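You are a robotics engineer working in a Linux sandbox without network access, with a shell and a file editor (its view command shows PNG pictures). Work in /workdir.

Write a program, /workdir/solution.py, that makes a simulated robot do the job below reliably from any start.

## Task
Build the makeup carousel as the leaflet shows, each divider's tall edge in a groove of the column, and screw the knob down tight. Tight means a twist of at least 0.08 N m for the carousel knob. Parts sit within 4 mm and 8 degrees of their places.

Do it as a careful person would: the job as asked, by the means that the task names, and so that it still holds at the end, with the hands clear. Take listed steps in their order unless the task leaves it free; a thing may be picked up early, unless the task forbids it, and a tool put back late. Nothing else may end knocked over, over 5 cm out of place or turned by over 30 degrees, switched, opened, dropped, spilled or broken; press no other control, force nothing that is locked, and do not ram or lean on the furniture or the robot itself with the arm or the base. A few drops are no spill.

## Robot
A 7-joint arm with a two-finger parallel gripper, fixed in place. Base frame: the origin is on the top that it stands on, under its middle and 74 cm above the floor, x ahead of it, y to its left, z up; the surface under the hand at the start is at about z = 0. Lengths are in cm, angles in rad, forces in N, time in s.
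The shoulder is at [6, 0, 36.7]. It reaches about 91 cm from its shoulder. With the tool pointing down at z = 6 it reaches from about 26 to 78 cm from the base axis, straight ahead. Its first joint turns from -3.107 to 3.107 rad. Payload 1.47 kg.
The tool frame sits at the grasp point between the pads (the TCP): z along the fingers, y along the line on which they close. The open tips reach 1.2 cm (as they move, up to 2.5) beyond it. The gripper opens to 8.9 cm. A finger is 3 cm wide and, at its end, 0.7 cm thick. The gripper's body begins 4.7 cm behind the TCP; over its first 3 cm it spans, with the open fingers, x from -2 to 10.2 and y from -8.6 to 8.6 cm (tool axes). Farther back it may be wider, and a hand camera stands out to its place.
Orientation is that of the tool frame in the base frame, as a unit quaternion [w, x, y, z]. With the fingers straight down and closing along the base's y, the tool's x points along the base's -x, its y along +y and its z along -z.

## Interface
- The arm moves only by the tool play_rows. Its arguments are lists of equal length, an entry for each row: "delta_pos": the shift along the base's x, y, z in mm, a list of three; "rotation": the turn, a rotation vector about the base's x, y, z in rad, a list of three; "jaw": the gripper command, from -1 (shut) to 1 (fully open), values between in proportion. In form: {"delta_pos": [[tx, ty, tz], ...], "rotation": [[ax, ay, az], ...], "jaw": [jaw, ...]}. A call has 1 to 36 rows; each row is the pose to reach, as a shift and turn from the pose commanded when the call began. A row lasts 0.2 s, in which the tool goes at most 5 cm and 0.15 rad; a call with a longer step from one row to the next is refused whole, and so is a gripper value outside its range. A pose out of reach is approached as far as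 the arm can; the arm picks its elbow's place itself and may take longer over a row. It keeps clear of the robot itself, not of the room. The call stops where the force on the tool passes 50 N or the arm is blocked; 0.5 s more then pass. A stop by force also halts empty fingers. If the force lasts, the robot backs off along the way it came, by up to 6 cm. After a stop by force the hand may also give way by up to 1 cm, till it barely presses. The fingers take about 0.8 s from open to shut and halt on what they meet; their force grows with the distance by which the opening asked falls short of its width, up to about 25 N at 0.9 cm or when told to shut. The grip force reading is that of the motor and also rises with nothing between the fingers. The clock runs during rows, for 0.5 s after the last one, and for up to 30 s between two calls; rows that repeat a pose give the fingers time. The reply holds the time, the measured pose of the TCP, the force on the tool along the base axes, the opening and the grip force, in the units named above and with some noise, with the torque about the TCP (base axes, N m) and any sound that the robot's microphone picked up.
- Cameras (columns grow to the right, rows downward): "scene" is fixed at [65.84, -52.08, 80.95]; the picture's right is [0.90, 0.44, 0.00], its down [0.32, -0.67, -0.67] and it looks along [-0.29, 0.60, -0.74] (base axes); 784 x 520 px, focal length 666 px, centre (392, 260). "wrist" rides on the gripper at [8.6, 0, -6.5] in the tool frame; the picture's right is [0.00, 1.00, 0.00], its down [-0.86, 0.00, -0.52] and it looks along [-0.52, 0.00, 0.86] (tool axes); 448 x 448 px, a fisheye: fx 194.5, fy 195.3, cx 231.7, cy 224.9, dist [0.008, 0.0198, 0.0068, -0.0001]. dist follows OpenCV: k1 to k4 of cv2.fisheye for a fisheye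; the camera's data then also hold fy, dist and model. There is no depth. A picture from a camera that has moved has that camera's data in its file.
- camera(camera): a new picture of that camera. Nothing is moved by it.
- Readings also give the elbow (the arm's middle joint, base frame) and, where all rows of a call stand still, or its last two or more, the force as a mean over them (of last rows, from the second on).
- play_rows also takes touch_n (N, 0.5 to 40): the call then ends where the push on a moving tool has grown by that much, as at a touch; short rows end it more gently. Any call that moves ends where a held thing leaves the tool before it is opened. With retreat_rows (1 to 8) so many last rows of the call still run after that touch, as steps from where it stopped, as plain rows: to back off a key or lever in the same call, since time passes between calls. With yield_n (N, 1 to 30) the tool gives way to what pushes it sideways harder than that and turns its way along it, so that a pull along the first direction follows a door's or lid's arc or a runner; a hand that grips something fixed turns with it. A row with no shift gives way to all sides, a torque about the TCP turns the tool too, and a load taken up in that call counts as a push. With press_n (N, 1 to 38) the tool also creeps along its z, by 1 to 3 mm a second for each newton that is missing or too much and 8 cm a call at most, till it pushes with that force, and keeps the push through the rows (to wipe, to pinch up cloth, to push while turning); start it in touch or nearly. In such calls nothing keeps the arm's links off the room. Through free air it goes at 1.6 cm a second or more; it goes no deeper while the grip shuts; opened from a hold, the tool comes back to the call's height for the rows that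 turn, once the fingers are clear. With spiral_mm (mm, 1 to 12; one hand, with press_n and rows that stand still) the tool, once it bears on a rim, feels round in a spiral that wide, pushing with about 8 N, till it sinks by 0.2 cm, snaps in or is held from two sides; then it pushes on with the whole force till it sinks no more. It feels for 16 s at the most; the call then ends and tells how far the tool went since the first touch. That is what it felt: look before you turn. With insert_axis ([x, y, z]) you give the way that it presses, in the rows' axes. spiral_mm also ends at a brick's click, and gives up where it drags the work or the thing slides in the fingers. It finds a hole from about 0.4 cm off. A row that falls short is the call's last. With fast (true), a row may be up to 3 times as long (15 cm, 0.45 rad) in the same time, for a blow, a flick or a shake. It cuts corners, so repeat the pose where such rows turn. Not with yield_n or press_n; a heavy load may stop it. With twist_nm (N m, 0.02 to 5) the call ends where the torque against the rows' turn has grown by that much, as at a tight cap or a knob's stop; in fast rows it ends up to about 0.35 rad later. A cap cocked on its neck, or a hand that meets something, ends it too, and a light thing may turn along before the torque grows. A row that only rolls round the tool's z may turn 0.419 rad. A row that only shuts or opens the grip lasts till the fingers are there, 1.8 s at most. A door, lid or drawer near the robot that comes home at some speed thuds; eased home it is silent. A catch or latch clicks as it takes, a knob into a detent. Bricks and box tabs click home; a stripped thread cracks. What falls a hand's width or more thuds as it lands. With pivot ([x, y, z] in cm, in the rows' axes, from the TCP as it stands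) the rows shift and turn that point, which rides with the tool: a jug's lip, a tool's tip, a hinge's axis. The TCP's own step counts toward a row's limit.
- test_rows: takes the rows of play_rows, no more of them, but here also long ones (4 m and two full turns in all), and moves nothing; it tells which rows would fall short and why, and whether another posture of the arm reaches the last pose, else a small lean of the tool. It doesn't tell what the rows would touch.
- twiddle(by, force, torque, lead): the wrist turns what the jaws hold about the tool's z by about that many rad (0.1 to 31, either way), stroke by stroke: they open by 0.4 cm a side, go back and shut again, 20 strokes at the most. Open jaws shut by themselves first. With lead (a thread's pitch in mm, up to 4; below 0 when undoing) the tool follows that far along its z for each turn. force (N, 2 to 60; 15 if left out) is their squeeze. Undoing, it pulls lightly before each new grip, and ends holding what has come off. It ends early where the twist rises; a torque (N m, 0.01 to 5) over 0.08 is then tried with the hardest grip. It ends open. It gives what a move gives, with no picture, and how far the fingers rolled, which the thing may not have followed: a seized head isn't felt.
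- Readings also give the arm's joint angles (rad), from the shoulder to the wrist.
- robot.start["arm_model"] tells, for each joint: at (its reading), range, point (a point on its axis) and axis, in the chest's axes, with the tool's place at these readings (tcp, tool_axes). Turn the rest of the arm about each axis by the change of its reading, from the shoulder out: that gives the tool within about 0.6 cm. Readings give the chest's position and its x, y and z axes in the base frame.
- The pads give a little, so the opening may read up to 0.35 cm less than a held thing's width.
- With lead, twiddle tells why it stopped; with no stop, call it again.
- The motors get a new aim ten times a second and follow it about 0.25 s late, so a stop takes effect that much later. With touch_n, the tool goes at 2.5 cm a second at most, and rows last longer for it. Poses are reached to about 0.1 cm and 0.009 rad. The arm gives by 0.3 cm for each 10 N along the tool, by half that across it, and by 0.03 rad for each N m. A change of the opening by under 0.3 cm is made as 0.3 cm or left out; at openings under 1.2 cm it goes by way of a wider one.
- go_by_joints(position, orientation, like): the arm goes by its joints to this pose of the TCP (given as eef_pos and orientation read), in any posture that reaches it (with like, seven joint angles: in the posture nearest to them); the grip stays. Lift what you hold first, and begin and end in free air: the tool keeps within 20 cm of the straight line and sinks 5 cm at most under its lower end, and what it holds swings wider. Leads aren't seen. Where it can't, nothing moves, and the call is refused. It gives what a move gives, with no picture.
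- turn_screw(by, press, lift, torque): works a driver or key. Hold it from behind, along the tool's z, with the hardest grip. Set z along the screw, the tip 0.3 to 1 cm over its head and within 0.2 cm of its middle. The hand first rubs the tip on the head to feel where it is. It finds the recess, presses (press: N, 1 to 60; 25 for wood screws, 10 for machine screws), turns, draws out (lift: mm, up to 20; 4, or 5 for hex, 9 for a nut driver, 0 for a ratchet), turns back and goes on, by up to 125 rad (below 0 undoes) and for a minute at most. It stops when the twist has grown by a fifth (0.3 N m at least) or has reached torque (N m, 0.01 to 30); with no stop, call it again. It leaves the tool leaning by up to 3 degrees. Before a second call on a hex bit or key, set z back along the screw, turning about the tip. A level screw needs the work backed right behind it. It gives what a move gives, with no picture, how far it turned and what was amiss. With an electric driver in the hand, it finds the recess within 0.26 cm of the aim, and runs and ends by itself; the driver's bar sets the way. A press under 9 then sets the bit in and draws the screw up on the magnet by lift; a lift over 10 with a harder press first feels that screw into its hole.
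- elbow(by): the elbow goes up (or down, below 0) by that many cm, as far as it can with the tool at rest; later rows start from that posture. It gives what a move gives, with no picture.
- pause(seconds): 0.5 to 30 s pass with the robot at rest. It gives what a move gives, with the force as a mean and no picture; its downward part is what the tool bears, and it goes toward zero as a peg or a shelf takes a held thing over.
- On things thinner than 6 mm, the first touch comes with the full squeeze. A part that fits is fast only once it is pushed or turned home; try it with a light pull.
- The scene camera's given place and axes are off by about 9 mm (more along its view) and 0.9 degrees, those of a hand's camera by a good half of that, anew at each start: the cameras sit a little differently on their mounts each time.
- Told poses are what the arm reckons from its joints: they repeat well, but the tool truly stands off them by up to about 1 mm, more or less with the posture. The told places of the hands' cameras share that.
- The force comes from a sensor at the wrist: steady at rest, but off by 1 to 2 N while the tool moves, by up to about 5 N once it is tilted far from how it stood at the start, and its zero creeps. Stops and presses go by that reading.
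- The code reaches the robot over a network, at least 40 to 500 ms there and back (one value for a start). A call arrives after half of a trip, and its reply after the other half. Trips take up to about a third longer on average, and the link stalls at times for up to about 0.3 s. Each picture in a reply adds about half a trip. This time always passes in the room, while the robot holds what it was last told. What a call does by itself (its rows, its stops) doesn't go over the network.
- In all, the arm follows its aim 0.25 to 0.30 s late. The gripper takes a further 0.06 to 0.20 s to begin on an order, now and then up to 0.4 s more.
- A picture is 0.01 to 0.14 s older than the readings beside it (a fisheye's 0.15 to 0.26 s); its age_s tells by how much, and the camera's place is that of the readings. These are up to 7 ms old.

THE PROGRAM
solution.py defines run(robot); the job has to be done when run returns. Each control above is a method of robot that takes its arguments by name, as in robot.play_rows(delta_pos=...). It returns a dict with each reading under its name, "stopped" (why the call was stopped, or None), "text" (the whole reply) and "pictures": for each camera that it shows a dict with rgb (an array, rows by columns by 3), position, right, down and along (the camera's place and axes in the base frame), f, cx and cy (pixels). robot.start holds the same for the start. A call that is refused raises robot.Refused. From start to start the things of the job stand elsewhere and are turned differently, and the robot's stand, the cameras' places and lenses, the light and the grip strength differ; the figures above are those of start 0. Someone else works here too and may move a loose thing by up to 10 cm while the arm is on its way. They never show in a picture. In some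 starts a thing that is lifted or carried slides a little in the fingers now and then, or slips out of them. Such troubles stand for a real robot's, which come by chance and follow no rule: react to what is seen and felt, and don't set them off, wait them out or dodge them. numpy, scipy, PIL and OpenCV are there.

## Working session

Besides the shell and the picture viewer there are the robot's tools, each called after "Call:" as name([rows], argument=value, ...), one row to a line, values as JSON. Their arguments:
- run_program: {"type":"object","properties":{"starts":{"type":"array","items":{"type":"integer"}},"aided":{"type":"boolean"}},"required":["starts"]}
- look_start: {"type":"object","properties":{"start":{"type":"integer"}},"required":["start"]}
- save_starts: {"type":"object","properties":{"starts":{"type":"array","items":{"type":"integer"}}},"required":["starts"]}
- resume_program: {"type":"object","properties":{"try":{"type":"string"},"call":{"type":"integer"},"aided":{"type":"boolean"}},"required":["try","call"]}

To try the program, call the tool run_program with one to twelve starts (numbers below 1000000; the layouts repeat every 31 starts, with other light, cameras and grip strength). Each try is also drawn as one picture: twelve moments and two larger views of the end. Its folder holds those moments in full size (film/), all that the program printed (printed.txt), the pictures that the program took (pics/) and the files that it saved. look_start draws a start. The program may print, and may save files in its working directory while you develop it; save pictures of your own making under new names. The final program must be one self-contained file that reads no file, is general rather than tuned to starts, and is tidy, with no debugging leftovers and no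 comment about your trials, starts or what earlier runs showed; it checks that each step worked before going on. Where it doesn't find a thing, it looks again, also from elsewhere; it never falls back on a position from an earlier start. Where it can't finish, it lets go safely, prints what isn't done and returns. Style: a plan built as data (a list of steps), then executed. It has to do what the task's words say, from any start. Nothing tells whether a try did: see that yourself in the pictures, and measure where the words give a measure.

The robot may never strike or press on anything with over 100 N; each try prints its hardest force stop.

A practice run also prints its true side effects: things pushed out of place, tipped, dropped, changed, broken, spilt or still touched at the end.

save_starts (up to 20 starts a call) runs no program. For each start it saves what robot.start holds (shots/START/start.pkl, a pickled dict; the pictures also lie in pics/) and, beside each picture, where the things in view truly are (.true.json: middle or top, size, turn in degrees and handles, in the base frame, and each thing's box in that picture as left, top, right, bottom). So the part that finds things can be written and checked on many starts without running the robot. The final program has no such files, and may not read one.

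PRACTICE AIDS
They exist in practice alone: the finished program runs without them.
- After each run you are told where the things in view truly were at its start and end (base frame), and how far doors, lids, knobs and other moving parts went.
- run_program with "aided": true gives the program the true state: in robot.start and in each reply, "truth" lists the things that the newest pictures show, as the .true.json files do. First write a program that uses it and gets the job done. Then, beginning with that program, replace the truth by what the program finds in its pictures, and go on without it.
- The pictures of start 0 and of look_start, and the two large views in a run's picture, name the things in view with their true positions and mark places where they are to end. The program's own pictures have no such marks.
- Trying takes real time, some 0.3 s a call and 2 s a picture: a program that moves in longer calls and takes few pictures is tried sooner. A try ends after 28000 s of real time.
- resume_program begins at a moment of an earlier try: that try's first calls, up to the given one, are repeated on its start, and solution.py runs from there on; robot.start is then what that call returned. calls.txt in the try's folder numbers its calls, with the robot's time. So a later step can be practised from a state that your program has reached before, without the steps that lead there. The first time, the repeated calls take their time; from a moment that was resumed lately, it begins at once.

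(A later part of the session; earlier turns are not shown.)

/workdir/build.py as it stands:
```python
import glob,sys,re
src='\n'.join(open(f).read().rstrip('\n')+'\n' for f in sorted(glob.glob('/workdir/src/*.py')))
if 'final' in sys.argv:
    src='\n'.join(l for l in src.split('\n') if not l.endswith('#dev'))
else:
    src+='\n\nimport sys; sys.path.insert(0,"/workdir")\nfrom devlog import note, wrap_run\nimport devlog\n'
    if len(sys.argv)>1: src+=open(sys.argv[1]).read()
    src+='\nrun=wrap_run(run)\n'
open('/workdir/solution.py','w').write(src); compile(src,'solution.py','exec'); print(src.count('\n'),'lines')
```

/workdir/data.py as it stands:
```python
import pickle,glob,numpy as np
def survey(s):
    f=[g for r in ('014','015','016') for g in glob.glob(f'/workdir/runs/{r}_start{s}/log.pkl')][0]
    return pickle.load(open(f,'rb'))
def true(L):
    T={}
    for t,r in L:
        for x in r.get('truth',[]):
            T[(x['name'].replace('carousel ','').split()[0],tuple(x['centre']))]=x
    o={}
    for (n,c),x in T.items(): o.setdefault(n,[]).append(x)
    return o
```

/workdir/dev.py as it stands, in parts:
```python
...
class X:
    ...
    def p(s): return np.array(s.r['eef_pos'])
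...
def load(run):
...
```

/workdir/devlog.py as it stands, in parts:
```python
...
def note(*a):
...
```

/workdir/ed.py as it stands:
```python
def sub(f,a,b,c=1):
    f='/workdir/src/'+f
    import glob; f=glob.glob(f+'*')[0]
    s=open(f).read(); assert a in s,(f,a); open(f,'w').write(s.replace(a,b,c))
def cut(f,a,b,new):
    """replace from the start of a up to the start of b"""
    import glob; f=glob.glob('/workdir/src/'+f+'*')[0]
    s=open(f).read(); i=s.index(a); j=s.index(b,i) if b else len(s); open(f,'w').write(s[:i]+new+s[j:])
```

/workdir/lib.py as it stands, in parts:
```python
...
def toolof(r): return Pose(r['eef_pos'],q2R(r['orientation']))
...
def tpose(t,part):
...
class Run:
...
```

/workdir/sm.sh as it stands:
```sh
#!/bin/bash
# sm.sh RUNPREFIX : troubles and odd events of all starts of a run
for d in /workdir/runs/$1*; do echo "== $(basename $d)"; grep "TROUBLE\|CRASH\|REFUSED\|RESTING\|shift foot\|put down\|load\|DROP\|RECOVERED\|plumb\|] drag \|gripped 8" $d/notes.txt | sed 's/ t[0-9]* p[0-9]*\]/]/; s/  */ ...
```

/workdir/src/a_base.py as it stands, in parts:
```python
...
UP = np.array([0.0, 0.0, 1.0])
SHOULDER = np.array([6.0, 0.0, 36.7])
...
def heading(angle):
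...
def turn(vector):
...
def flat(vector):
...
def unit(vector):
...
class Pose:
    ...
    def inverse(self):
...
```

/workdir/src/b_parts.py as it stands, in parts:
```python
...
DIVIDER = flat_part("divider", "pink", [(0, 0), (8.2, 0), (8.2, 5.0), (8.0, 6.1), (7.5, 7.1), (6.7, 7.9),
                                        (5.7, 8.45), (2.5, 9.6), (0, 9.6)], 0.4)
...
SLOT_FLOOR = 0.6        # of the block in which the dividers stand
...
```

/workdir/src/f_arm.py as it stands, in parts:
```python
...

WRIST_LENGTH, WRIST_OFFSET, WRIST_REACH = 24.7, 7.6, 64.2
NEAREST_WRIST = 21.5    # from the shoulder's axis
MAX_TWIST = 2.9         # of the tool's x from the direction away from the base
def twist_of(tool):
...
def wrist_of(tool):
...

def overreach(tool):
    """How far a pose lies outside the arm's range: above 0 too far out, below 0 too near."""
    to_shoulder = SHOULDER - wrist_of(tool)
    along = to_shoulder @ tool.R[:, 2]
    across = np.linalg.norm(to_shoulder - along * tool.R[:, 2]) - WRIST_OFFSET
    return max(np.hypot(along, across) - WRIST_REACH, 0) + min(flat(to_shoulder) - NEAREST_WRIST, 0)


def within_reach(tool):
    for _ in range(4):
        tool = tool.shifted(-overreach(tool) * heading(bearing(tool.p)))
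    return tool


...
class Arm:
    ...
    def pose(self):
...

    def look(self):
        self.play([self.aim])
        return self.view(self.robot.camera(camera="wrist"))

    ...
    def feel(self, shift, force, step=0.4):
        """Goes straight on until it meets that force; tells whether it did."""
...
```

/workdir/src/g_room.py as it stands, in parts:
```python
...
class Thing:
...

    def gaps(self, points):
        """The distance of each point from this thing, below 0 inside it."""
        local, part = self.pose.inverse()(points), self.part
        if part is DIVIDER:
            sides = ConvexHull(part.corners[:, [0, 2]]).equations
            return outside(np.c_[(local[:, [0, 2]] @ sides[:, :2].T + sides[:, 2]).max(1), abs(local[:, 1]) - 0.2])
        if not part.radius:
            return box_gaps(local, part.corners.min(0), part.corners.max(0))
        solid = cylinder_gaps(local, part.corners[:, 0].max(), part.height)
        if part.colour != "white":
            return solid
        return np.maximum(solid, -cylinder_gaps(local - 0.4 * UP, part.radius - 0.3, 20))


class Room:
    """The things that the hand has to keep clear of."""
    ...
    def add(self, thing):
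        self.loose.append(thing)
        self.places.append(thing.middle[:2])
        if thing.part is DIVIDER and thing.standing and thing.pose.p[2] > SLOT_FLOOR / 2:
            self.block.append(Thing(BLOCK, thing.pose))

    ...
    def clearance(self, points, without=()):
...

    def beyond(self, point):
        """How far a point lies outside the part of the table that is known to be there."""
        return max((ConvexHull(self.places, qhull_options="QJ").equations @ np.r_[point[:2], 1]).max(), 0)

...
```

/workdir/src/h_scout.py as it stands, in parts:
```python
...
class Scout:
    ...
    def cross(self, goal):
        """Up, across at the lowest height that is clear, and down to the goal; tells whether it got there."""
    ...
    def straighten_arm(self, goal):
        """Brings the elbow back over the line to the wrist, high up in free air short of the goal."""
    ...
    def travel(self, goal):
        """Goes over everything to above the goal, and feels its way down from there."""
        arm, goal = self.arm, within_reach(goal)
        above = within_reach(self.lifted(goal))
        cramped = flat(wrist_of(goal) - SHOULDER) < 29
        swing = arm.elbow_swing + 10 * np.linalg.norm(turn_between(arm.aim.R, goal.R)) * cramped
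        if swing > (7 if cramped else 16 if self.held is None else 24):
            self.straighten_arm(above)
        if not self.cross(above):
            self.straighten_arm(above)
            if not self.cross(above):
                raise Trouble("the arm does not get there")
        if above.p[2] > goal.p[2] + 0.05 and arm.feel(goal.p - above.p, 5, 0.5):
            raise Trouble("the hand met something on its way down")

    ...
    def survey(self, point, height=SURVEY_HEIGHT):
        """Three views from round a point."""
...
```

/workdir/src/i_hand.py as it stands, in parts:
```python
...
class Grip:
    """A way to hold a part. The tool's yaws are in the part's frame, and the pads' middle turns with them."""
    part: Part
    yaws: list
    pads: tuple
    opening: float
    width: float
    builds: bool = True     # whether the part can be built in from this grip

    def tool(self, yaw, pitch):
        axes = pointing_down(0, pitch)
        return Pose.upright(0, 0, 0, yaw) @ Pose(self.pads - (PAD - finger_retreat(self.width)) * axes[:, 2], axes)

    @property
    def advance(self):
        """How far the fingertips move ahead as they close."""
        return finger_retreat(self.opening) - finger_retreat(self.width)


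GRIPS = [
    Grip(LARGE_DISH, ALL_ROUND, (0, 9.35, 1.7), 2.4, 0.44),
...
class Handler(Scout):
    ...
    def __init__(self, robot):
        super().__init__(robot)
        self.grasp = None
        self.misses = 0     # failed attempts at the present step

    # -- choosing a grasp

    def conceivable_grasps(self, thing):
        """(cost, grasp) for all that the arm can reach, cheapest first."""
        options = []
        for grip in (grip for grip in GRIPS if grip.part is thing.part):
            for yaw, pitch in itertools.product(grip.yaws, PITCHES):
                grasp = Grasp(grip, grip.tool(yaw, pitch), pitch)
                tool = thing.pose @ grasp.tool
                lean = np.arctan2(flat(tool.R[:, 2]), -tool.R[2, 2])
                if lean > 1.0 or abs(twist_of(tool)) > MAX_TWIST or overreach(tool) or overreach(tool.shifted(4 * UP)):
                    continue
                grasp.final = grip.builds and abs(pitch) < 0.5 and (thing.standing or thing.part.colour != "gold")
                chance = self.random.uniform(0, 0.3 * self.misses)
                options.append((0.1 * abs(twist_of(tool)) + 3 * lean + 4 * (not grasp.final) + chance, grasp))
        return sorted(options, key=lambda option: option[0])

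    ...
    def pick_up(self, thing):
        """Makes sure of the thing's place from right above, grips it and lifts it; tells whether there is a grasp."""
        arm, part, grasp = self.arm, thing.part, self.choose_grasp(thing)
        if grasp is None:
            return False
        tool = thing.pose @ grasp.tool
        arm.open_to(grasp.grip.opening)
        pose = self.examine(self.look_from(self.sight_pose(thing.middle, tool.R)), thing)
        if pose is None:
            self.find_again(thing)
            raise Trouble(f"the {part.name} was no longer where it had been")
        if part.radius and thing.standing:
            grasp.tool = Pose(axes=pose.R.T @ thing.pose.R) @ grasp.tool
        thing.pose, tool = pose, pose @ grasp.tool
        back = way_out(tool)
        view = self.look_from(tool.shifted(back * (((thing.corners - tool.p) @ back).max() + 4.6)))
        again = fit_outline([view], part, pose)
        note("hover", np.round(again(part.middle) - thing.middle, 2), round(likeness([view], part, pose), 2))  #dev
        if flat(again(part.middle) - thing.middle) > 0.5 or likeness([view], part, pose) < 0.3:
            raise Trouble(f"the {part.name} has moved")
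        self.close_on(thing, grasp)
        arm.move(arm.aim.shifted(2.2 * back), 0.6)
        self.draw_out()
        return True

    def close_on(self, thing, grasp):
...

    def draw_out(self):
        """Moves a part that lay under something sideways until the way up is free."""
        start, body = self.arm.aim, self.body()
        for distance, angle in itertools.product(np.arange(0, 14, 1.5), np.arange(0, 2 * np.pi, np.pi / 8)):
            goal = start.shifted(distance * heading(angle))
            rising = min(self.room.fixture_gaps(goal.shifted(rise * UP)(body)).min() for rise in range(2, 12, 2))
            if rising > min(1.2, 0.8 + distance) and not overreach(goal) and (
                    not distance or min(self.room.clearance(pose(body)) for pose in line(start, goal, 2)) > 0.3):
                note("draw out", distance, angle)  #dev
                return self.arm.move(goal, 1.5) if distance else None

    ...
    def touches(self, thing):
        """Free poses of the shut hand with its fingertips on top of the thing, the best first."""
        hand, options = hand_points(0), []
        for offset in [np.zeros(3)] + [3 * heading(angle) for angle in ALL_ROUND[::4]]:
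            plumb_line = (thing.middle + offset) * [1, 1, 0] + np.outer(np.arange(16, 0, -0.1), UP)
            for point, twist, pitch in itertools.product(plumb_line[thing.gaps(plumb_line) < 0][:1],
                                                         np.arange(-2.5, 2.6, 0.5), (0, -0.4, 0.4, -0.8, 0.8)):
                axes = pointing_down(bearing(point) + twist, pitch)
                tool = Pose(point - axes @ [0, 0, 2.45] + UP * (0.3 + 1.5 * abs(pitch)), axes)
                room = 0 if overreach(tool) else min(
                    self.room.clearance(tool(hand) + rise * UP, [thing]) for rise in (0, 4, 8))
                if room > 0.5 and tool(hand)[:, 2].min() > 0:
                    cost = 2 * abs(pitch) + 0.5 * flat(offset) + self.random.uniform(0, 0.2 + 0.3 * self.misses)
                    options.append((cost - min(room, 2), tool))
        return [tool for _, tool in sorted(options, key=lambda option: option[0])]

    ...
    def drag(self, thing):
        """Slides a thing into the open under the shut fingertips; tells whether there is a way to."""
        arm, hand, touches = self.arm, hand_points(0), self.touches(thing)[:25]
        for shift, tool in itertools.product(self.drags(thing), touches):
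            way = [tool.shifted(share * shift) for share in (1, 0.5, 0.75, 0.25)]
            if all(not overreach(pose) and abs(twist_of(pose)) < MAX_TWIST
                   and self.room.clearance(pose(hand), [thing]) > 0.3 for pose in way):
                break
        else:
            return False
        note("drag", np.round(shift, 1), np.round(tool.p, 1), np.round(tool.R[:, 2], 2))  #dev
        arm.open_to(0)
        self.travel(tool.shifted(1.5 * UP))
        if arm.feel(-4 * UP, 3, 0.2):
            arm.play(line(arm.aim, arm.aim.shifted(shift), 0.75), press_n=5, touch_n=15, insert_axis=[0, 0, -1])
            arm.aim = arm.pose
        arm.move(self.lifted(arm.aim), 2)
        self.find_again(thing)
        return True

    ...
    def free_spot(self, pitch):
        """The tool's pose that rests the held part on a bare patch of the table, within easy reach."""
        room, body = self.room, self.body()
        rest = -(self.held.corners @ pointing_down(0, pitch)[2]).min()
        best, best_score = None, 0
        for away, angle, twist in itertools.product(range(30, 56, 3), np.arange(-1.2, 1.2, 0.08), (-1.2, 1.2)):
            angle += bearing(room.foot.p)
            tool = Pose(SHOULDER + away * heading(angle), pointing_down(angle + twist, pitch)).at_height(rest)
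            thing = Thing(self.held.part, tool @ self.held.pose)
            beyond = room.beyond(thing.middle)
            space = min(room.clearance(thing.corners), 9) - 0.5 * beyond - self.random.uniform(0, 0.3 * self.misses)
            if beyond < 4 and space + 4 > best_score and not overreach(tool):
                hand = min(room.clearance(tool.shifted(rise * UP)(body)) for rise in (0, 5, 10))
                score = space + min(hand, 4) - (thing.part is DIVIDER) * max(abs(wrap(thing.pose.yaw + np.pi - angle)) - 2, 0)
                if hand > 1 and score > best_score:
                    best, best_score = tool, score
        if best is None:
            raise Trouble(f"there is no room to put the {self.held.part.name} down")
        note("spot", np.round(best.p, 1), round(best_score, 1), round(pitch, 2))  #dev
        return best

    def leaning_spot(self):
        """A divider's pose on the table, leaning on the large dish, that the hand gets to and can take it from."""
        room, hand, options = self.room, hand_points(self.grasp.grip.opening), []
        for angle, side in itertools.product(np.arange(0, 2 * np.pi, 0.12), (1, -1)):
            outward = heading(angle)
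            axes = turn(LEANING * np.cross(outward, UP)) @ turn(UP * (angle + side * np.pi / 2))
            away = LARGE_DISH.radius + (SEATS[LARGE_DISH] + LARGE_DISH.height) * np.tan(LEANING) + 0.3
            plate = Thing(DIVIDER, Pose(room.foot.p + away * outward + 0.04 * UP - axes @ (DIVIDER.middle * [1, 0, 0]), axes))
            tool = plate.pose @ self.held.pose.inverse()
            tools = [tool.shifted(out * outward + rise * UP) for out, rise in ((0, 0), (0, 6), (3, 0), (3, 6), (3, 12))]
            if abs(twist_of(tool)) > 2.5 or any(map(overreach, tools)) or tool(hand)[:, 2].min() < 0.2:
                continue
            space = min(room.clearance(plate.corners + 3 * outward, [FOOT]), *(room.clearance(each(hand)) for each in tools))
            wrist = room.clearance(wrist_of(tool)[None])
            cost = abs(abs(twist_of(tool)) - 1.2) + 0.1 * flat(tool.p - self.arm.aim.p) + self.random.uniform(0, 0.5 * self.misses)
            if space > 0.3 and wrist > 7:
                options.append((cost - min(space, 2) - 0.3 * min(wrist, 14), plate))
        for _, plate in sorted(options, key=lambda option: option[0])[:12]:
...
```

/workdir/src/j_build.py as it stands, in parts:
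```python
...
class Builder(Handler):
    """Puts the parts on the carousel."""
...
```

```bash
cd /workdir && grep -c "leant" runs/0[23]*/notes.txt | grep -v ":0"; grep -h "leant" runs/02[5-9]*/notes.txt | cut -c1-150 | head -20; python - <<'E'
import pickle,numpy as np
s=pickle.load(open('shots/0/start.pkl','rb'))
m=s['arm_model']
print(m.keys() if hasattr(m,'keys') else type(m)); print(m)
print([k for k in s])
E
```

```text
runs/027_start15/notes.txt:1
runs/030_start21/notes.txt:2
runs/030_start29/notes.txt:3
[934 t2310 p196]    << play_rows the forearm leant on something, up to 16 N
dict_keys(['at', 'range', 'point', 'axis', 'slides', 'tcp', 'tool_axes'])
{'at': [-1.79821, -0.94126, 1.19433, 2.21133, 0.85957, 1.4577, 2.19266], 'range': [[-3.05433, 3.05433], [-2.02458, 2.05949], [-3.05433, 3.05433], [-0.05236, 3.15905], [-3.05433, 3.05433], [-1.65806, 3.10669], [-3.05433, 3.05433]], 'point': [[6.0, 0.0, 0.0], [6.0, 0.0, 0.0], [11.34, 23.07, 17.25], [15.84, 20.87, 18.81], [40.75, -3.85, 19.96], [40.75, -3.85, 19.96], [45.18, -10.02, 10.26]], 'axis': [[0.0, 0.0, 1.0], [0.9743, -0.2254, 0.0], [0.1822, 0.7875, 0.5888], [0.4816, 0.4505, -0.7517], [0.5785, -0.8078, -0.1135], [0.8131, 0.5821, 0.0015], [0.0008, 0.0014, -1.0]], 'slides': [False, False, False, False, False, False, False], 'tcp': [45.2, -10.0, -4.72], 'tool_axes': [[-1.0, 0.0006, -0.0008], [0.0006, 1.0, 0.0014], [0.0008, 0.0014, -1.0]]}
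['stopped', 'text', 'time_s', 'eef_pos', 'orientation', 'wrist_force', 'moment', 'width', 'grasp_force', 'joint angles', 'elbow', 'chest position', 'chest axes', 'pictures', 'arm_model']
```

```bash
cd /workdir && cat > t14.py <<'E'
from lib import *
s=pickle.load(open('shots/0/start.pkl','rb')); M=s['arm_model']
def fk(q):
    P=np.array(M['point'])+[0,0,36.7]; A=np.array(M['axis']); P=P.copy(); A=A.copy()
    for i in range(7):
        R=turn(A[i]*(q[i]-M['at'][i]))
        P[i+1:]=(P[i+1:]-P[i])@R.T+P[i]; A[i+1:]=A[i+1:]@R.T
    return P,A
def forearm(tool):
    wrist,z=wrist_of(tool),tool.R[:,2]
    along=unit(wrist-SHOULDER)
    for _ in range(3):
        joint=wrist-WRIST_OFFSET*unit(along-(along@z)*z)
        span=min(np.linalg.norm(joint-SHOULDER),64.8)
        bend=np.arccos((span**2+35.1**2-29.8**2)/(2*span*35.1))+0.222
        d=unit(joint-SHOULDER)
        along=turn(bend*unit(np.cross(UP,d)))@d
    return joint,along
if __name__=='__main__':
  for name in ['030_start21','030_start29','030_start15','030_start8']:
    R=Run(name); E=[]
    for i,(n,k,r) in enumerate(R.L):
        if 'joint angles' not in r: continue
        t=toolof(r); P,A=fk(r['joint angles']); j,a=forearm(t)
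        e=np.linalg.norm(j-P[4]); ea=np.linalg.norm((j-20*a)-(P[4]-20*A[4]))
        lean=np.arccos(-t.R[2,2]); E.append((e,ea,lean))
        if lean>.6 and t.p[2]<8 or 'leant' in r['text']: print(name,i,np.round(t.p,1),round(lean,2),round(twist_of(t),1),'J6',np.round(P[4],1),np.round(j,1),'axis',np.round(A[4],2),np.round(a,2),'leant' in r['text'])
    E=np.array(E); print(np.percentile(E[:,0],[50,90,100]).round(1),np.percentile(E[:,1],[50,90,100]).round(1))
E
python t14.py | cut -c1-200 | awk 'NR%2==1 || /True/ || /^\[/'
```

```text
030_start21 199 [ 81.4 -11.3   4.6] 0.94 -0.2 J6 [58.1 -3.8 13.1] [ 61.8 -11.3  21.6] axis [ 0.46 -0.25 -0.85] [ 0.63 -0.13 -0.77] False
030_start21 201 [ 81.3 -11.3   6.8] 0.94 -0.2 J6 [58.1 -3.7 15.4] [ 61.4 -11.4  23.4] axis [ 0.47 -0.25 -0.85] [ 0.63 -0.13 -0.77] False
030_start21 204 [35.9 -3.4  7.1] 0.94 -1.2 J6 [29.1 20.  15.4] [30.9 11.3 27.7] axis [-0.03 -0.12 -0.99] [ 0.07  0.03 -1.  ] True
030_start21 207 [35.9 -3.4  7. ] 0.95 -1.2 J6 [29.  20.  15.4] [30.8 11.4 27.6] axis [-0.04 -0.12 -0.99] [ 0.07  0.03 -1.  ] False
030_start21 208 [35.9 -3.5  6.1] 0.94 -1.2 J6 [28.9 19.9 14.5] [31.1 11.3 26.7] axis [-0.05 -0.14 -0.99] [ 0.05  0.02 -1.  ] True
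030_start21 209 [35.9 -3.5  6.1] 0.94 -1.2 J6 [28.9 19.9 14.5] [31.1 11.3 26.7] axis [-0.05 -0.14 -0.99] [ 0.05  0.02 -1.  ] False
030_start21 317 [ 39.7 -23.7   4.5] 1.23 1.1 J6 [ 20.7 -32.2  19.9] [ 20.6 -32.1  19.9] axis [-0.28 -0.26 -0.92] [ 0.03 -0.08 -1.  ] False
030_start21 319 [ 42.4 -22.4   4.8] 1.23 1.0 J6 [ 23.3 -30.7  20.1] [ 23.3 -30.7  20.1] axis [-0.23 -0.26 -0.94] [ 0.04 -0.08 -1.  ] False
030_start21 321 [ 42.3 -22.4   4.5] 1.23 1.0 J6 [ 23.3 -30.8  19.9] [ 23.3 -30.7  19.9] axis [-0.23 -0.26 -0.94] [ 0.04 -0.07 -1.  ] False
[ 0.4  2.2 15.1] [ 1.2  6.4 20.5]
030_start29 228 [70.2 35.9  6. ] 0.96 0.2 J6 [49.5 23.5 15.1] [54.3 28.4 24.9] axis [ 0.2   0.54 -0.82] [ 0.55  0.32 -0.77] True
030_start29 229 [70.2 35.9  6. ] 0.96 0.2 J6 [49.5 23.5 15.1] [54.3 28.4 24.9] axis [ 0.2   0.54 -0.82] [ 0.55  0.32 -0.77] True
030_start29 230 [69.2 36.3 16.5] 0.94 0.2 J6 [48.9 23.4 25.9] [50.3 29.  32.6] axis [ 0.28  0.53 -0.8 ] [ 0.55  0.36 -0.75] True
[ 0.4  2.3 12. ] [ 0.9  3.3 13. ]
030_start15 311 [46.7 -9.7  7.2] 1.24 1.5 J6 [ 40.  -29.5  22.3] [ 38.7 -29.3  22. ] axis [-0.05 -0.69 -0.72] [ 0.24 -0.21 -0.95] False
030_start15 313 [46.6 -9.7  4.6] 1.24 1.5 J6 [ 40.  -29.5  19.7] [ 38.9 -29.3  19.5] axis [-0.06 -0.67 -0.74] [ 0.22 -0.19 -0.96] False
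030_start15 315 [47.5 -6.8  4.2] 1.24 1.5 J6 [ 40.8 -26.6  19.4] [ 39.8 -26.4  19.2] axis [-0.04 -0.64 -0.77] [ 0.21 -0.16 -0.97] False
[0.3 1.3 6.2] [ 0.6  3.3 22.7]
030_start8 224 [78.5 16.5  4.7] 0.94 -0.2 J6 [54.1 17.2 13.3] [62.1 10.3 23.7] axis [ 0.4   0.16 -0.9 ] [ 0.65  0.12 -0.75] False
030_start8 228 [28.9 27.8  7.1] 0.94 -1.2 J6 [ 5.8 35.5 15.4] [13.4 30.9 27.6] axis [-0.06  0.03 -1.  ] [ 0.04  0.16 -0.99] False
030_start8 230 [28.9 27.8  4. ] 0.94 -1.2 J6 [ 5.6 35.2 12.4] [13.6 31.3 24.6] axis [-0.06 -0.02 -1.  ] [ 0.02  0.1  -0.99] False
[ 0.2  2.  15.1] [ 0.6  4.3 15.7]/workdir/t14.py:26: RuntimeWarning: invalid value encountered in arccos
  lean=np.arccos(-t.R[2,2]); E.append((e,ea,lean))
```

```bash
cd /workdir && cat > t.tmp.py <<'E'
from t14 import *
def wj(tool):
    to,z=SHOULDER-wrist_of(tool),tool.R[:,2]
    return wrist_of(tool)+WRIST_OFFSET*unit(to-(to@z)*z)
for name in ['030_start21','030_start29','030_start15','030_start8','029_start13','029_start17']:
    R=Run(name); E=[]
    for i,(n,k,r) in enumerate(R.L):
        if 'joint angles' not in r: continue
        t=toolof(r); q=r['joint angles']; P,A=fk(q)
        act=t([-7.6*np.cos(q[6]),7.6*np.sin(q[6]),-24.7])
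        E.append((np.linalg.norm(act-P[4]),np.linalg.norm(wj(t)-P[4]),q[5]))
        if i==100: print(t.inverse()(P[4]).round(1),q[6])
    E=np.array(E); print(name,E[:,0].max().round(2),np.percentile(E[E[:,2]>0,1],[50,90,99,100]).round(1),np.sort(E[E[:,2]<0,1]).round(0))
E
python t.tmp.py; cat t.py
```

```text
[ -7.6  -0.1 -24.8] -0.012
030_start21 0.13 [0.4 3.5 7.2 8.2] [ 1.  1.  1.  3.  3.  3.  3.  3.  4.  4.  4.  5.  6.  6.  6.  6.  6.  6.
  6. 13. 13. 13. 13. 13. 13. 13. 13. 13. 13. 13. 14. 14.]
[ -6.3   4.3 -24.7] 0.593
030_start29 0.13 [0.4 3.7 7.8 7.9] [0. 0. 0. 0. 0. 0. 0. 0. 0. 1. 1. 1. 1.]
[ -7.6  -0.2 -24.6] -0.028
030_start15 0.13 [0.4 2.3 6.4 6.9] [2. 2. 2.]
[ -7.4  -1.7 -24.7] -0.225
030_start8 0.12 [0.2 0.9 2.4 2.7] [ 5.  5.  5.  5.  5.  5.  5.  6.  6.  6.  6.  7. 13. 13. 13. 13. 13. 13.
 13. 13. 15. 15.]
[ -7.6   1.  -24.7] 0.127
029_start13 0.14 [1.4 5.1 6.7 7.2] [11. 15. 15. 15. 15. 15. 15. 15. 15. 15.]
[ -7.2  -2.3 -24.7] -0.307
029_start17 0.15 [ 0.7  5.4 10.2 11.2] [ 2.  2.  2.  4.  5.  5.  5.  5. 15. 15. 15. 15. 15. 15. 15. 15. 15. 15.
 15.]
import lib
from lib import *
import time,json,sys
LOG=[]
lib.note=lambda *a: LOG.append(a)
class FA: width=8.9
def one(s):
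    T=true(survey(s)); B=Builder.__new__(Builder); B.room=r=Room(); B.random=np.random.default_rng(0); B.misses=0; B.held=None; B.arm=FA()
    r.foot=Pose([*T['foot'][0]['centre'][:2],0]); L=T['leaflet'][0]
    V=views(survey(s),('survey',),pickle.load(open('tmp/mounts.pkl','rb'))[s]); r.leaflet=find_leaflet(V,np.mean([v.tool.p for v in V],0),60)
    for k,p in (('large',LARGE_DISH),('grooved',COLUMN),('divider',DIVIDER),('small',SMALL_DISH),('knob',KNOB)):
        for t in T.get(k,[]): r.add(Thing(p,tpose(t,p)))
    out=f'{s} space {B.space_for_dish(r.foot):.1f}'
    k=[t for t in r.loose if t.part is KNOB][0]; out+=f' knob d {flat(k.middle-r.foot.p):.1f} fix {r.fixture_gaps(k.middle[None]+3*UP)[0]:.1f} |'
    t0=time.time()
    for p in (LARGE_DISH,COLUMN,DIVIDER,DIVIDER,DIVIDER,SMALL_DISH,KNOB):
        th=B.find(p)
        try: g=B.choose_grasp(th); out+=f' {LOG[-1][2]:.1f}'+('' if g.final else 'P')+(f'({g.pitch:.2f})' if g.pitch else '')
        except Trouble: out+=' NONE'
        r.loose.remove(th)
        if p is DIVIDER:
            a=bearing(k.middle-r.foot.p+SHOULDER)+2.094*len(r.built); r.built.append(Thing(p,Pose.upright(0,0,2.2,a)@Pose([.88,0,0])))
        elif p is not KNOB: r.built.append(Thing(p,Pose([0,0,SEATS[p]])))
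    return out+f' {round(time.time()-t0)}s'
from multiprocessing import Pool
with Pool(4) as p:
    for o in p.map(one,range(31)): print(o)
```

```bash
cd /workdir && python - <<'E'
from ed import *
cut('f_','def overreach(tool):','def within_reach','''def wrist_joint(tool):
    """Where the forearm ends, with the wrist bent toward the shoulder."""
    to_shoulder, along = SHOULDER - wrist_of(tool), tool.R[:, 2]
    return wrist_of(tool) + WRIST_OFFSET * unit(to_shoulder - (to_shoulder @ along) * along)


def lean_of(tool):
    return np.arctan2(flat(tool.R[:, 2]), -tool.R[2, 2])


def overreach(tool):
    """How far a pose lies outside the arm's range: above 0 too far out, below 0 too near."""
    too_far = np.linalg.norm(wrist_joint(tool) - SHOULDER) - WRIST_REACH
    return max(too_far, 0) + min(flat(wrist_of(tool) - SHOULDER) - NEAREST_WRIST, 0)


''')
sub('f_',"WRIST_LENGTH, WRIST_OFFSET, WRIST_REACH = 24.7, 7.6, 64.2","WRIST_LENGTH, WRIST_OFFSET, WRIST_RADIUS, WRIST_REACH = 24.7, 7.6, 7.5, 64.2")
sub('f_','''    def look(self):''','''    @property
    def wrist_flipped(self):
        """Whether the wrist is bent away from the shoulder."""
        joint = self.pose(-WRIST_OFFSET * heading(-self.reading["joint angles"][6]) - WRIST_LENGTH * UP)
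        return np.linalg.norm(joint - wrist_joint(self.pose)) > 1.55 * WRIST_OFFSET

    def look(self):''')
sub('g_','''    def beyond(self, point):''','''    def suits_arm(self, tool):
        """Whether the arm reaches the pose and, where the tool leans, keeps its wrist off everything."""
        if overreach(tool) or abs(twist_of(tool)) > MAX_TWIST:
            return False
        joint = wrist_joint(tool)
        return lean_of(tool) < 0.5 or min(self.clearance(joint[None]), joint[2]) > WRIST_RADIUS

    def beyond(self, point):''')
sub('h_','''        if not self.cross(above):
            self.straighten_arm(above)''','''        if not self.cross(above) or arm.wrist_flipped:
            self.straighten_arm(above)''')
sub('i_','''                lean = np.arctan2(flat(tool.R[:, 2]), -tool.R[2, 2])
                if lean > 1.0 or abs(twist_of(tool)) > MAX_TWIST or overreach(tool) or overreach(tool.shifted(4 * UP)):
                    continue''','''                if lean_of(tool) > 1.0 or not self.room.suits_arm(tool) or overreach(tool.shifted(4 * UP)):
                    continue''')
sub('i_',"+ 3 * lean + 4","+ 3 * lean_of(tool) + 4")
sub('i_','''                room = 0 if overreach(tool) else min(
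                    self.room.clearance(tool(hand) + rise * UP, [thing]) for rise in (0, 4, 8))''','''                room = self.room.suits_arm(tool) and min(
                    self.room.clearance(tool(hand) + rise * UP, [thing]) for rise in (0, 4, 8))''')
sub('i_','''            if all(not overreach(pose) and abs(twist_of(pose)) < MAX_TWIST
                   and self.room.clearance(pose(hand), [thing]) > 0.3 for pose in way):''','''            if all(self.room.suits_arm(pose) and self.room.clearance(pose(hand), [thing]) > 0.3 for pose in way):''')
sub('i_',"if beyond < 4 and space + 4 > best_score and not overreach(tool):","if beyond < 4 and space + 4 > best_score and room.suits_arm(tool):")
sub('i_',"if abs(twist_of(tool)) > 2.5 or any(map(overreach, tools)) or tool(hand)[:, 2].min() < 0.2:","if abs(twist_of(tool)) > 2.5 or tool(hand)[:, 2].min() < 0.2 or not all(map(room.suits_arm, tools)):")
sub('i_','''        self.close_on(thing, grasp)
''','''        self.close_on(thing, grasp)
        if thing.slotted:
            self.pull_block(thing)
''')
sub('i_','''    def draw_out(self):''','''    def pull_block(self, handle):
        """Draws the block a little nearer by the gripped divider if another one stands just out of reach."""
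        arm, room = self.arm, self.room
        others = [thing for thing in room.loose if thing.slotted]
        nearer = handle.pose.R[:, 1] * np.sign((SHOULDER - handle.middle) @ handle.pose.R[:, 1])

        def reached(distance):
            shifted = [Thing(DIVIDER, thing.pose.shifted(distance * nearer)) for thing in others]
            return all(any(grasp.final for _, grasp in self.conceivable_grasps(thing)) for thing in shifted)

        distance = next((each for each in np.arange(0, self.block_leeway + 0.1, 0.3) if reached(each - 0.4)), 0)
        corners = np.vstack([thing.corners for thing in room.block + [handle]]) + distance * nearer
        if distance and room.clearance(corners, room.block + others) > 0.5:
            start = arm.pose.p
            arm.feel(distance * nearer, 6, 0.2)
            note("pulled block", np.round(arm.pose.p - start, 2))  #dev
            self.block_leeway -= distance
            for thing in room.block + others:
                thing.pose = thing.pose.shifted((arm.pose.p - start) * [1, 1, 0])

    def draw_out(self):''')
sub('i_','''        self.misses = 0     # failed attempts at the present step
''','''        self.misses = 0             # failed attempts at the present step
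        self.block_leeway = 4.2     # how far the dividers' block may still be moved
''')
sub('g_','''    def gaps(self, points):
        """The distance of each''','''    @property
    def slotted(self):
        """Whether this is a divider that stands in its block."""
        return self.part is DIVIDER and self.standing and self.pose.p[2] > SLOT_FLOOR / 2

    def gaps(self, points):
        """The distance of each''')
sub('g_',"if thing.part is DIVIDER and thing.standing and thing.pose.p[2] > SLOT_FLOOR / 2:","if thing.slotted:")
E
cat > t15.py <<'E'
import lib
from lib import *
lib.note=lambda *a: None
for s in range(31):
    T=true(survey(s)); B=Builder.__new__(Builder); B.room=r=Room(); B.random=np.random.default_rng(0); B.misses=0
    r.foot=Pose([*T['foot'][0]['centre'][:2],0])
    D=sorted([Thing(DIVIDER,tpose(t,DIVIDER)) for t in T['divider']],key=lambda t:flat(t.middle-SHOULDER))
    h=D[0]; nearer=h.pose.R[:,1]*np.sign((SHOULDER-h.middle)@h.pose.R[:,1])
    for d in np.arange(-3,8,.1):
        G=[g for _,g in B.conceivable_grasps(Thing(DIVIDER,D[2].pose.shifted(d*nearer))) if g.final]
        if G: break
    if d>-3: print(s,round(d,1),[round(g.pitch,2) for g in G],round(flat(D[2].middle-SHOULDER),1))
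E
python t15.py
```

```text
8 2.4 [np.float64(0.31)] 74.8
21 3.6 [np.float64(0.47)] 76.7
29 0.3 [np.float64(-0.47)] 73.3
```

```bash
cd /workdir && python - <<'E'
from ed import *
sub('i_','''        distance = next((each for each in np.arange(0, self.block_leeway + 0.1, 0.3) if reached(each - 0.4)), 0)
''','''        distance = next((each for each in np.arange(0, self.block_leeway + 0.5, 0.2) if reached(each - 0.5)), 0)
        distance = min(distance, self.block_leeway)
''')
sub('i_',"if distance and room.clearance(corners","if distance > 0.1 and room.clearance(corners")
sub('i_',"self.block_leeway = 4.2 ","self.block_leeway = 4.3 ")
E
python build.py x3.py
```

```text
1910 lines
```

Call:
run_program(starts=[39,52,60,16,17,18,19,20], aided=true)

```text
start 39: the program ran to its end; ended at 952 s after 436 calls; force stops 0; side effects: none; picture: runs/031_start39/film.png
truly, at the start (base frame, cm): carousel foot middle [47.3, 3.3, 7.1], turned 83.0 degrees; large carousel dish middle [24.4, 15.4, 1.4], turned -176.0 degrees; grooved column middle [29.4, 33.8, 5.0], turned -142.0 degrees; carousel divider middle [69.0, 15.7, 5.4], turned -86.0 degrees; carousel divider middle [74.0, 16.0, 5.4], turned -86.0 degrees; carousel divider middle [79.0, 16.3, 5.4], turned -86.0 degrees; small carousel dish middle [45.6, 30.3, 1.2], turned 30.0 degrees; carousel knob middle [66.6, 4.9, 1.7], turned 69.0 degrees; leaflet middle [47.1, 51.5, 13.3], turned 0.0 degrees
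truly, at the end (base frame, cm): large carousel dish middle [47.3, 3.4, 3.2], turned 146.0 degrees; carousel divider middle [48.4, 8.3, 7.0], turned 78.0 degrees; carousel divider middle [51.0, -0.1, 7.0], turned -42.0 degrees; small carousel dish middle [47.3, 3.3, 13.4], turned -2.0 degrees; carousel knob middle [47.3, 3.3, 14.7], turned 65.0 degrees; slotted block middle [70.7, 15.8, 1.1], turned 3.0 degrees
put the column over the rod: it slipped out of the fingers
put the column over the rod: it slipped out of the fingers
The carousel is built and its knob is tight.

start 52: the program ran to its end; ended at 795 s after 294 calls; force stops 0; side effects: none; picture: runs/031_start52/film.png
truly, at the start (base frame, cm): carousel foot middle [52.6, -17.3, 7.1], turned 74.0 degrees; large carousel dish middle [28.3, -10.7, 1.4], turned 156.0 degrees; grooved column middle [43.0, 11.6, 5.0], turned -143.0 degrees; carousel divider middle [72.5, -7.9, 5.4], turned -111.0 degrees; carousel divider middle [77.2, -9.7, 5.4], turned -111.0 degrees; carousel divider middle [81.8, -11.5, 5.4], turned -111.0 degrees; small carousel dish middle [77.2, 6.2, 1.2], turned -62.0 degrees; carousel knob middle [57.9, 7.4, 1.7], turned -45.0 degrees; leaflet middle [49.7, 26.3, 13.3], turned 0.0 degrees; slotted block middle [77.2, -9.7, 1.1], turned -21.0 degrees
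truly, at the end (base frame, cm): large carousel dish middle [52.6, -17.3, 3.2], turned 156.0 degrees; carousel divider middle [47.9, -15.4, 7.0], turned 160.0 degrees; carousel divider middle [53.2, -22.3, 7.0], turned -83.0 degrees; small carousel dish middle [52.5, -17.3, 13.4], turned -81.0 degrees; carousel knob middle [52.6, -17.3, 14.7], turned -81.0 degrees; slotted block middle [73.0, -8.1, 1.1], turned -21.0 degrees
The carousel is built and its knob is tight.

start 60: the program ran to its end; ended at 731 s after 287 calls; force stops 0; side effects: none; picture: runs/031_start60/film.png
truly, at the start (base frame, cm): carousel foot middle [42.4, 25.3, 7.1], turned 132.0 degrees; large carousel dish middle [30.8, 0.5, 1.4], turned -163.0 degrees; grooved column middle [28.0, 32.0, 5.0], turned -32.0 degrees; carousel divider middle [62.2, 29.9, 5.4], turned -48.0 degrees; carousel divider middle [65.9, 33.2, 5.4], turned -48.0 degrees; carousel divider middle [69.6, 36.6, 5.4], turned -48.0 degrees; small carousel dish middle [54.8, 46.8, 1.2], turned 4.0 degrees; carousel knob middle [20.8, 26.4, 1.7], turned -115.0 degrees; slotted block middle [65.9, 33.2, 1.1], turned 42.0 degrees
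truly, at the end (base frame, cm): large carousel dish middle [42.4, 25.4, 3.2], turned -124.0 degrees; carousel divider middle [37.6, 23.7, 7.0], turned -163.0 degrees; carousel divider middle [46.1, 21.9, 7.0], turned -42.0 degrees; carousel divider middle [43.3, 30.2, 7.0], turned 79.0 degrees; small carousel dish middle [42.4, 25.3, 13.4], turned -2.0 degrees; carousel knob middle [42.4, 25.3, 14.7], turned -70.0 degrees; slotted block middle [64.9, 32.4, 1.1], turned 42.0 degrees; leaflet middle [20.9, 47.7, 13.3], turned 49.0 degrees
The carousel is built and its knob is tight.

start 16: the program ran to its end; ended at 799 s after 318 calls; force stops 0; side effects: none; picture: runs/031_start16/film.png
truly, at the start (base frame, cm): carousel foot middle [52.0, 5.1, 7.1], turned -111.0 degrees; large carousel dish middle [23.7, 13.2, 1.4], turned 147.0 degrees; grooved column middle [30.9, 28.6, 5.0], turned -157.0 degrees; carousel divider middle [47.5, -20.4, 5.4], turned -134.0 degrees; carousel divider middle [51.1, -23.9, 5.4], turned -134.0 degrees; carousel divider middle [54.7, -27.3, 5.4], turned -134.0 degrees; small carousel dish middle [72.6, -11.3, 1.2], turned 177.0 degrees; carousel knob middle [34.1, 2.3, 1.7], turned 100.0 degrees; slotted block middle [51.1, -23.9, 1.1], turned -44.0 degrees
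truly, at the end (base frame, cm): large carousel dish middle [52.0, 5.0, 3.2], turned 68.0 degrees; carousel divider middle [47.1, 6.0, 7.0], turned 169.0 degrees; carousel divider middle [53.8, 0.4, 7.0], turned -69.0 degrees; small carousel dish middle [52.0, 5.0, 13.4], turned -171.0 degrees; carousel knob middle [52.0, 5.1, 14.7], turned 146.0 degrees; leaflet middle [69.2, 23.9, 13.3], turned -45.0 degrees; slotted block middle [51.0, -23.8, 1.1], turned -44.0 degrees
The carousel is built and its knob is tight.

start 17: the program ran to its end; ended at 810 s after 348 calls; force stops 0; side effects: none; picture: runs/031_start17/film.png
truly, at the start (base frame, cm): carousel foot middle [41.1, -0.5, 7.1], turned -133.0 degrees; large carousel dish middle [25.5, 12.2, 1.4], turned 142.0 degrees; grooved column middle [41.3, 23.2, 5.0], turned 42.0 degrees; carousel divider middle [50.4, -18.7, 5.4], turned -100.0 degrees; carousel divider middle [55.3, -19.6, 5.4], turned -100.0 degrees; carousel divider middle [60.2, -20.5, 5.4], turned -100.0 degrees; small carousel dish middle [67.8, -7.9, 1.2], turned 98.0 degrees; carousel knob middle [50.3, 12.1, 1.7], turned 89.0 degrees; slotted block middle [55.3, -19.6, 1.1], turned -10.0 degrees
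truly, at the end (base frame, cm): large carousel dish middle [41.2, -0.5, 3.2], turned 77.0 degrees; carousel divider middle [44.4, 3.2, 7.0], turned 49.0 degrees; small carousel dish middle [41.1, -0.5, 13.4], turned 88.0 degrees; carousel knob middle [41.1, -0.5, 14.7], turned 20.0 degrees; slotted block middle [55.1, -19.5, 1.1], turned -10.0 degrees; leaflet middle [69.3, 22.7, 13.3], turned -42.0 degrees
put the small dish over the rod: the small dish has moved
put the small dish over the rod: the small dish was no longer where it had been
The carousel is built and its knob is tight.

start 18: the program ran to its end; ended at 726 s after 306 calls; force stops 0; side effects: none; picture: runs/031_start18/film.png
truly, at the start (base frame, cm): carousel foot middle [54.5, 1.3, 7.1], turned 42.0 degrees; large carousel dish middle [28.8, 5.9, 1.4], turned 145.0 degrees; grooved column middle [41.6, 29.5, 5.0], turned -101.0 degrees; carousel divider middle [47.3, -12.0, 5.4], turned -137.0 degrees; carousel divider middle [50.7, -15.7, 5.4], turned -137.0 degrees; carousel divider middle [54.1, -19.3, 5.4], turned -137.0 degrees; small carousel dish middle [73.1, -15.2, 1.2], turned -92.0 degrees; carousel knob middle [37.1, -12.9, 1.7], turned 27.0 degrees
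truly, at the end (base frame, cm): large carousel dish middle [54.6, 1.3, 3.2], turned -163.0 degrees; carousel divider middle [49.5, 1.3, 7.0], turned 180.0 degrees; carousel divider middle [56.9, -3.2, 7.0], turned -62.0 degrees; small carousel dish middle [54.6, 1.2, 13.4], turned -86.0 degrees; carousel knob middle [54.5, 1.3, 14.7], turned 38.0 degrees; slotted block middle [50.6, -15.6, 1.1], turned -47.0 degrees; leaflet middle [74.7, 18.4, 13.3], turned -46.0 degrees
The carousel is built and its knob is tight.

start 19: the program ran to its end; ended at 749 s after 291 calls; force stops 0; side effects: none; picture: runs/031_start19/film.png
truly, at the start (base frame, cm): carousel foot middle [58.4, -0.9, 7.1], turned 46.0 degrees; large carousel dish middle [29.4, 7.8, 1.4], turned 157.0 degrees; grooved column middle [42.2, 22.5, 5.0], turned 125.0 degrees; carousel divider middle [45.7, -21.7, 5.4], turned -109.0 degrees; carousel divider middle [50.4, -23.4, 5.4], turned -109.0 degrees; carousel divider middle [55.1, -25.0, 5.4], turned -109.0 degrees; small carousel dish middle [69.1, -16.2, 1.2], turned 40.0 degrees; carousel knob middle [43.1, -4.1, 1.7], turned 149.0 degrees; slotted block middle [50.4, -23.4, 1.1], turned -19.0 degrees
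truly, at the end (base frame, cm): large carousel dish middle [58.5, -0.9, 3.2], turned 156.0 degrees; carousel divider middle [53.6, 0.7, 7.0], turned 161.0 degrees; carousel divider middle [59.2, -5.9, 7.0], turned -80.0 degrees; small carousel dish middle [58.4, -1.0, 13.4], turned 46.0 degrees; carousel knob middle [58.4, -0.9, 14.7], turned -59.0 degrees; leaflet middle [73.7, 15.2, 13.3], turned -44.0 degrees; slotted block middle [50.2, -23.3, 1.1], turned -19.0 degrees
The carousel is built and its knob is tight.

start 20: the program ran to its end; ended at 871 s after 355 calls; force stops 0; side effects: none; picture: runs/031_start20/film.png
truly, at the start (base frame, cm): carousel foot middle [53.3, 4.1, 7.1], turned 142.0 degrees; large carousel dish middle [24.0, 12.9, 1.4], turned 146.0 degrees; grooved column middle [38.2, -1.2, 5.0], turned 32.0 degrees; carousel divider middle [53.1, -17.9, 5.4], turned -125.0 degrees; carousel divider middle [57.2, -20.8, 5.4], turned -125.0 degrees; carousel divider middle [61.3, -23.7, 5.4], turned -125.0 degrees; small carousel dish middle [70.8, -12.5, 1.2], turned -98.0 degrees; carousel knob middle [30.3, -3.9, 1.7], turned -11.0 degrees; slotted block middle [57.2, -20.8, 1.1], turned -35.0 degrees
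truly, at the end (base frame, cm): large carousel dish middle [53.2, 4.1, 3.2], turned 33.0 degrees; carousel divider middle [48.3, 5.2, 7.0], turned 168.0 degrees; carousel divider middle [54.8, -0.7, 7.0], turned -73.0 degrees; small carousel dish middle [53.2, 4.1, 13.4], turned -66.0 degrees; carousel knob middle [53.3, 4.1, 14.7], turned 5.0 degrees; leaflet middle [61.9, 27.9, 13.3], turned -42.0 degrees; slotted block middle [57.1, -20.7, 1.1], turned -34.0 degrees
set the knob on the rod: the knob has moved
set the knob on the rod: the knob was no longer where it had been
The carousel is built and its knob is tight.
```

```bash
cd /workdir && sed -i 's/self.block_leeway = 4.3 /self.block_leeway = 4.0 /' src/i_hand.py && cat > ev.py <<'E'
import sys,glob,pickle,numpy as np
w=lambda a:(a+180)%360-180
for d in sorted(sum((glob.glob('/workdir/runs/'+a+'*') for a in sys.argv[1:]),[])):
    L=pickle.load(open(d+'/log.pkl','rb')); out=None
    for i,(n,k,r) in enumerate(L):
        T=r.get('truth',[]); C=[t for t in T if 'column' in t['name']]; D=[t for t in T if 'divider' in t['name']]
        if C and n=='camera':
            c=np.array(C[0]['centre']); D=[t for t in D if np.linalg.norm(np.array(t['centre'])-c)<6]
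            if len(D)==3 or (D and out and out[0]<3 and len(D)>=out[0]) or (D and not out):
                s=''
                for t in D:
                    g=min((C[0]['yaw']+90+120*k for k in range(3)),key=lambda g:abs(w(g-t['yaw']))); v=np.array(t['centre'])-c; a=np.radians(g)
                    s+=f" r{v[0]*np.cos(a)+v[1]*np.sin(a):.2f} l{-v[0]*np.sin(a)+v[1]*np.cos(a):+.2f} a{w(t['yaw']-g):+.0f} t{t['tilt']} |"
                out=(len(D),i,s)
    print(d.split('/')[-1],out and out[1],len(L),out and out[2])
E
python ev.py 030 031 025
```

```text
025_start1 305 306  r5.02 l-0.03 a-1 t0 | r4.97 l-0.09 a+0 t0 | r5.02 l-0.06 a-1 t0 |
025_start10 312 313  r5.04 l-0.06 a-1 t0 | r5.00 l+0.01 a-1 t0 | r5.08 l+0.02 a+0 t0 |
025_start21 407 418  r5.00 l+0.01 a+0 t0 | r5.04 l+0.01 a+0 t0 |
025_start29 312 313  r5.04 l+0.14 a+2 t0 | r5.06 l-0.05 a+0 t0 | r5.00 l-0.05 a-1 t0 |
025_start30 352 353  r5.05 l+0.15 a+1 t0 | r5.01 l+0.13 a+2 t0 | r5.10 l-0.01 a+1 t0 |
025_start5 311 319  r5.12 l+0.18 a+3 t0 | r4.95 l+0.14 a+3 t0 |
025_start7 294 295  r4.94 l-0.00 a-1 t0 | r5.11 l+0.08 a+1 t0 | r5.02 l-0.03 a+1 t0 |
025_start8 440 446  r5.00 l+0.22 a+3 t0 | r5.15 l+0.01 a+1 t0 |
030_start12 292 293  r5.03 l-0.00 a+0 t0 | r4.98 l-0.12 a-1 t0 | r5.04 l-0.03 a+0 t0 |
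030_start13 330 331  r5.10 l-0.04 a+0 t0 | r5.02 l-0.05 a-1 t0 | r5.02 l-0.11 a-2 t0 |
030_start14 335 336  r5.01 l+0.09 a+2 t0 | r5.02 l+0.04 a+0 t0 | r5.02 l-0.02 a+1 t0 |
030_start15 447 448  r4.97 l+0.10 a+2 t0 | r5.00 l+0.09 a+1 t0 | r5.02 l-0.01 a+0 t0 |
030_start21 472 473  r5.04 l-0.03 a-2 t0 | r5.03 l+0.19 a+4 t0 | r4.94 l+0.03 a+0 t0 |
030_start29 356 357  r5.12 l-0.09 a+0 t0 | r5.02 l-0.05 a-1 t0 | r5.04 l-0.16 a-1 t0 |
030_start5 270 271  r5.11 l-0.08 a-1 t0 | r5.00 l-0.08 a+0 t0 | r5.02 l+0.03 a+0 t0 |
030_start8 340 341  r5.00 l+0.04 a-1 t0 | r5.03 l-0.06 a-1 t0 | r5.02 l-0.05 a+0 t0 |
031_start16 318 319  r4.98 l-0.12 a-2 t0 | r5.03 l-0.00 a+0 t0 | r4.97 l-0.10 a+0 t0 |
031_start17 348 349  r5.04 l-0.16 a-3 t0 | r5.12 l-0.09 a-1 t0 | r4.96 l+0.02 a+1 t0 |
031_start18 306 307  r5.00 l+0.00 a+0 t0 | r5.10 l-0.17 a-2 t0 | r4.97 l-0.02 a+0 t0 |
031_start19 291 292  r5.09 l-0.04 a+0 t0 | r4.96 l-0.15 a-1 t0 | r4.96 l+0.06 a+1 t0 |
031_start20 355 356  r5.02 l-0.06 a+0 t0 | r5.06 l+0.04 a-1 t0 | r5.02 l-0.05 a+0 t0 |
031_start39 436 437  r5.03 l+0.12 a+2 t0 | r5.12 l+0.14 a+2 t0 | r5.02 l+0.12 a+2 t0 |
031_start52 294 295  r5.03 l+0.18 a+3 t0 | r5.06 l+0.07 a+1 t0 | r5.14 l-0.03 a+0 t0 |
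031_start60 287 288  r4.93 l-0.11 a-2 t0 | r5.03 l+0.00 a-1 t0 | r5.10 l-0.03 a+0 t0 |
```

```bash
cd /workdir && ./sm.sh 031_ 200; grep -l leant runs/031*/notes.txt; python build.py x3.py
```

```text
== 031_start16
== 031_start17
[232] TROUBLE the small dish has moved
[257] RESTING small dish [([61.2, -0.3, 1.2], 0, [0.0, 2.4])] EST (([61.16, -0.37, 1.2 ]), ([0., 0., 1.]))
[257] TROUBLE the small dish was no longer where it had been
== 031_start18
[206] load 2.79 [-0.8 -0.9 2. ]
[209] load 2.77 [-1.2 -1.1 2.2]
[212] load 2.75 [0.3 0.5 2.3]
[215] load 2.76 [-1. -1.4 2.2]
[218] load 2.72 [0.3 0.6 1.2]
== 031_start19
== 031_start20
[279] TROUBLE the knob has moved
[304] RESTING knob [([23.6, 1.8, 1.7], 0, [0.0, 3.3])] EST (([23.48, 1.76, 1.65]), ([0., 0., 1.]))
[304] TROUBLE the knob was no longer where it had been
== 031_start39
[68] load 9.75 [0.1 0.3 0. ]
[89] TROUBLE it slipped out of the fingers
[111] RESTING column [([37.0, 36.5, 2.0], 90, [-0.3, 4.3])] EST (([37.2 , 36.63, 1.99]), ([ 0.71, 0.71, -0. ]))
[122] TROUBLE it slipped out of the fingers
[144] RESTING column [([38.5, 35.8, 2.0], 90, [-0.4, 4.4])] EST (([38.64, 35.9 , 1.99]), ([0.26, 0.97, 0. ]))
[158] put down [31.24 20.14 1.99] [ 0.221 0.975 -0.001]
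[177] put down [ 2.430e+01 2.799e+01 -2.000e-02] [0.006 0.004 1. ]
[253] load 2.92 [1.3 0.7 2.1]
[256] load 2.91 [1.5 0.4 1.9]
[259] load 2.9 [0. 0. 1.]
[262] load 2.92 [ 0.4 -0.4 1.4]
[265] load 2.96 [0.1 0.5 1.6]
== 031_start52
== 031_start60
[232] load 12.59 [-0.1 0.4 -0.1]
1910 lines
```

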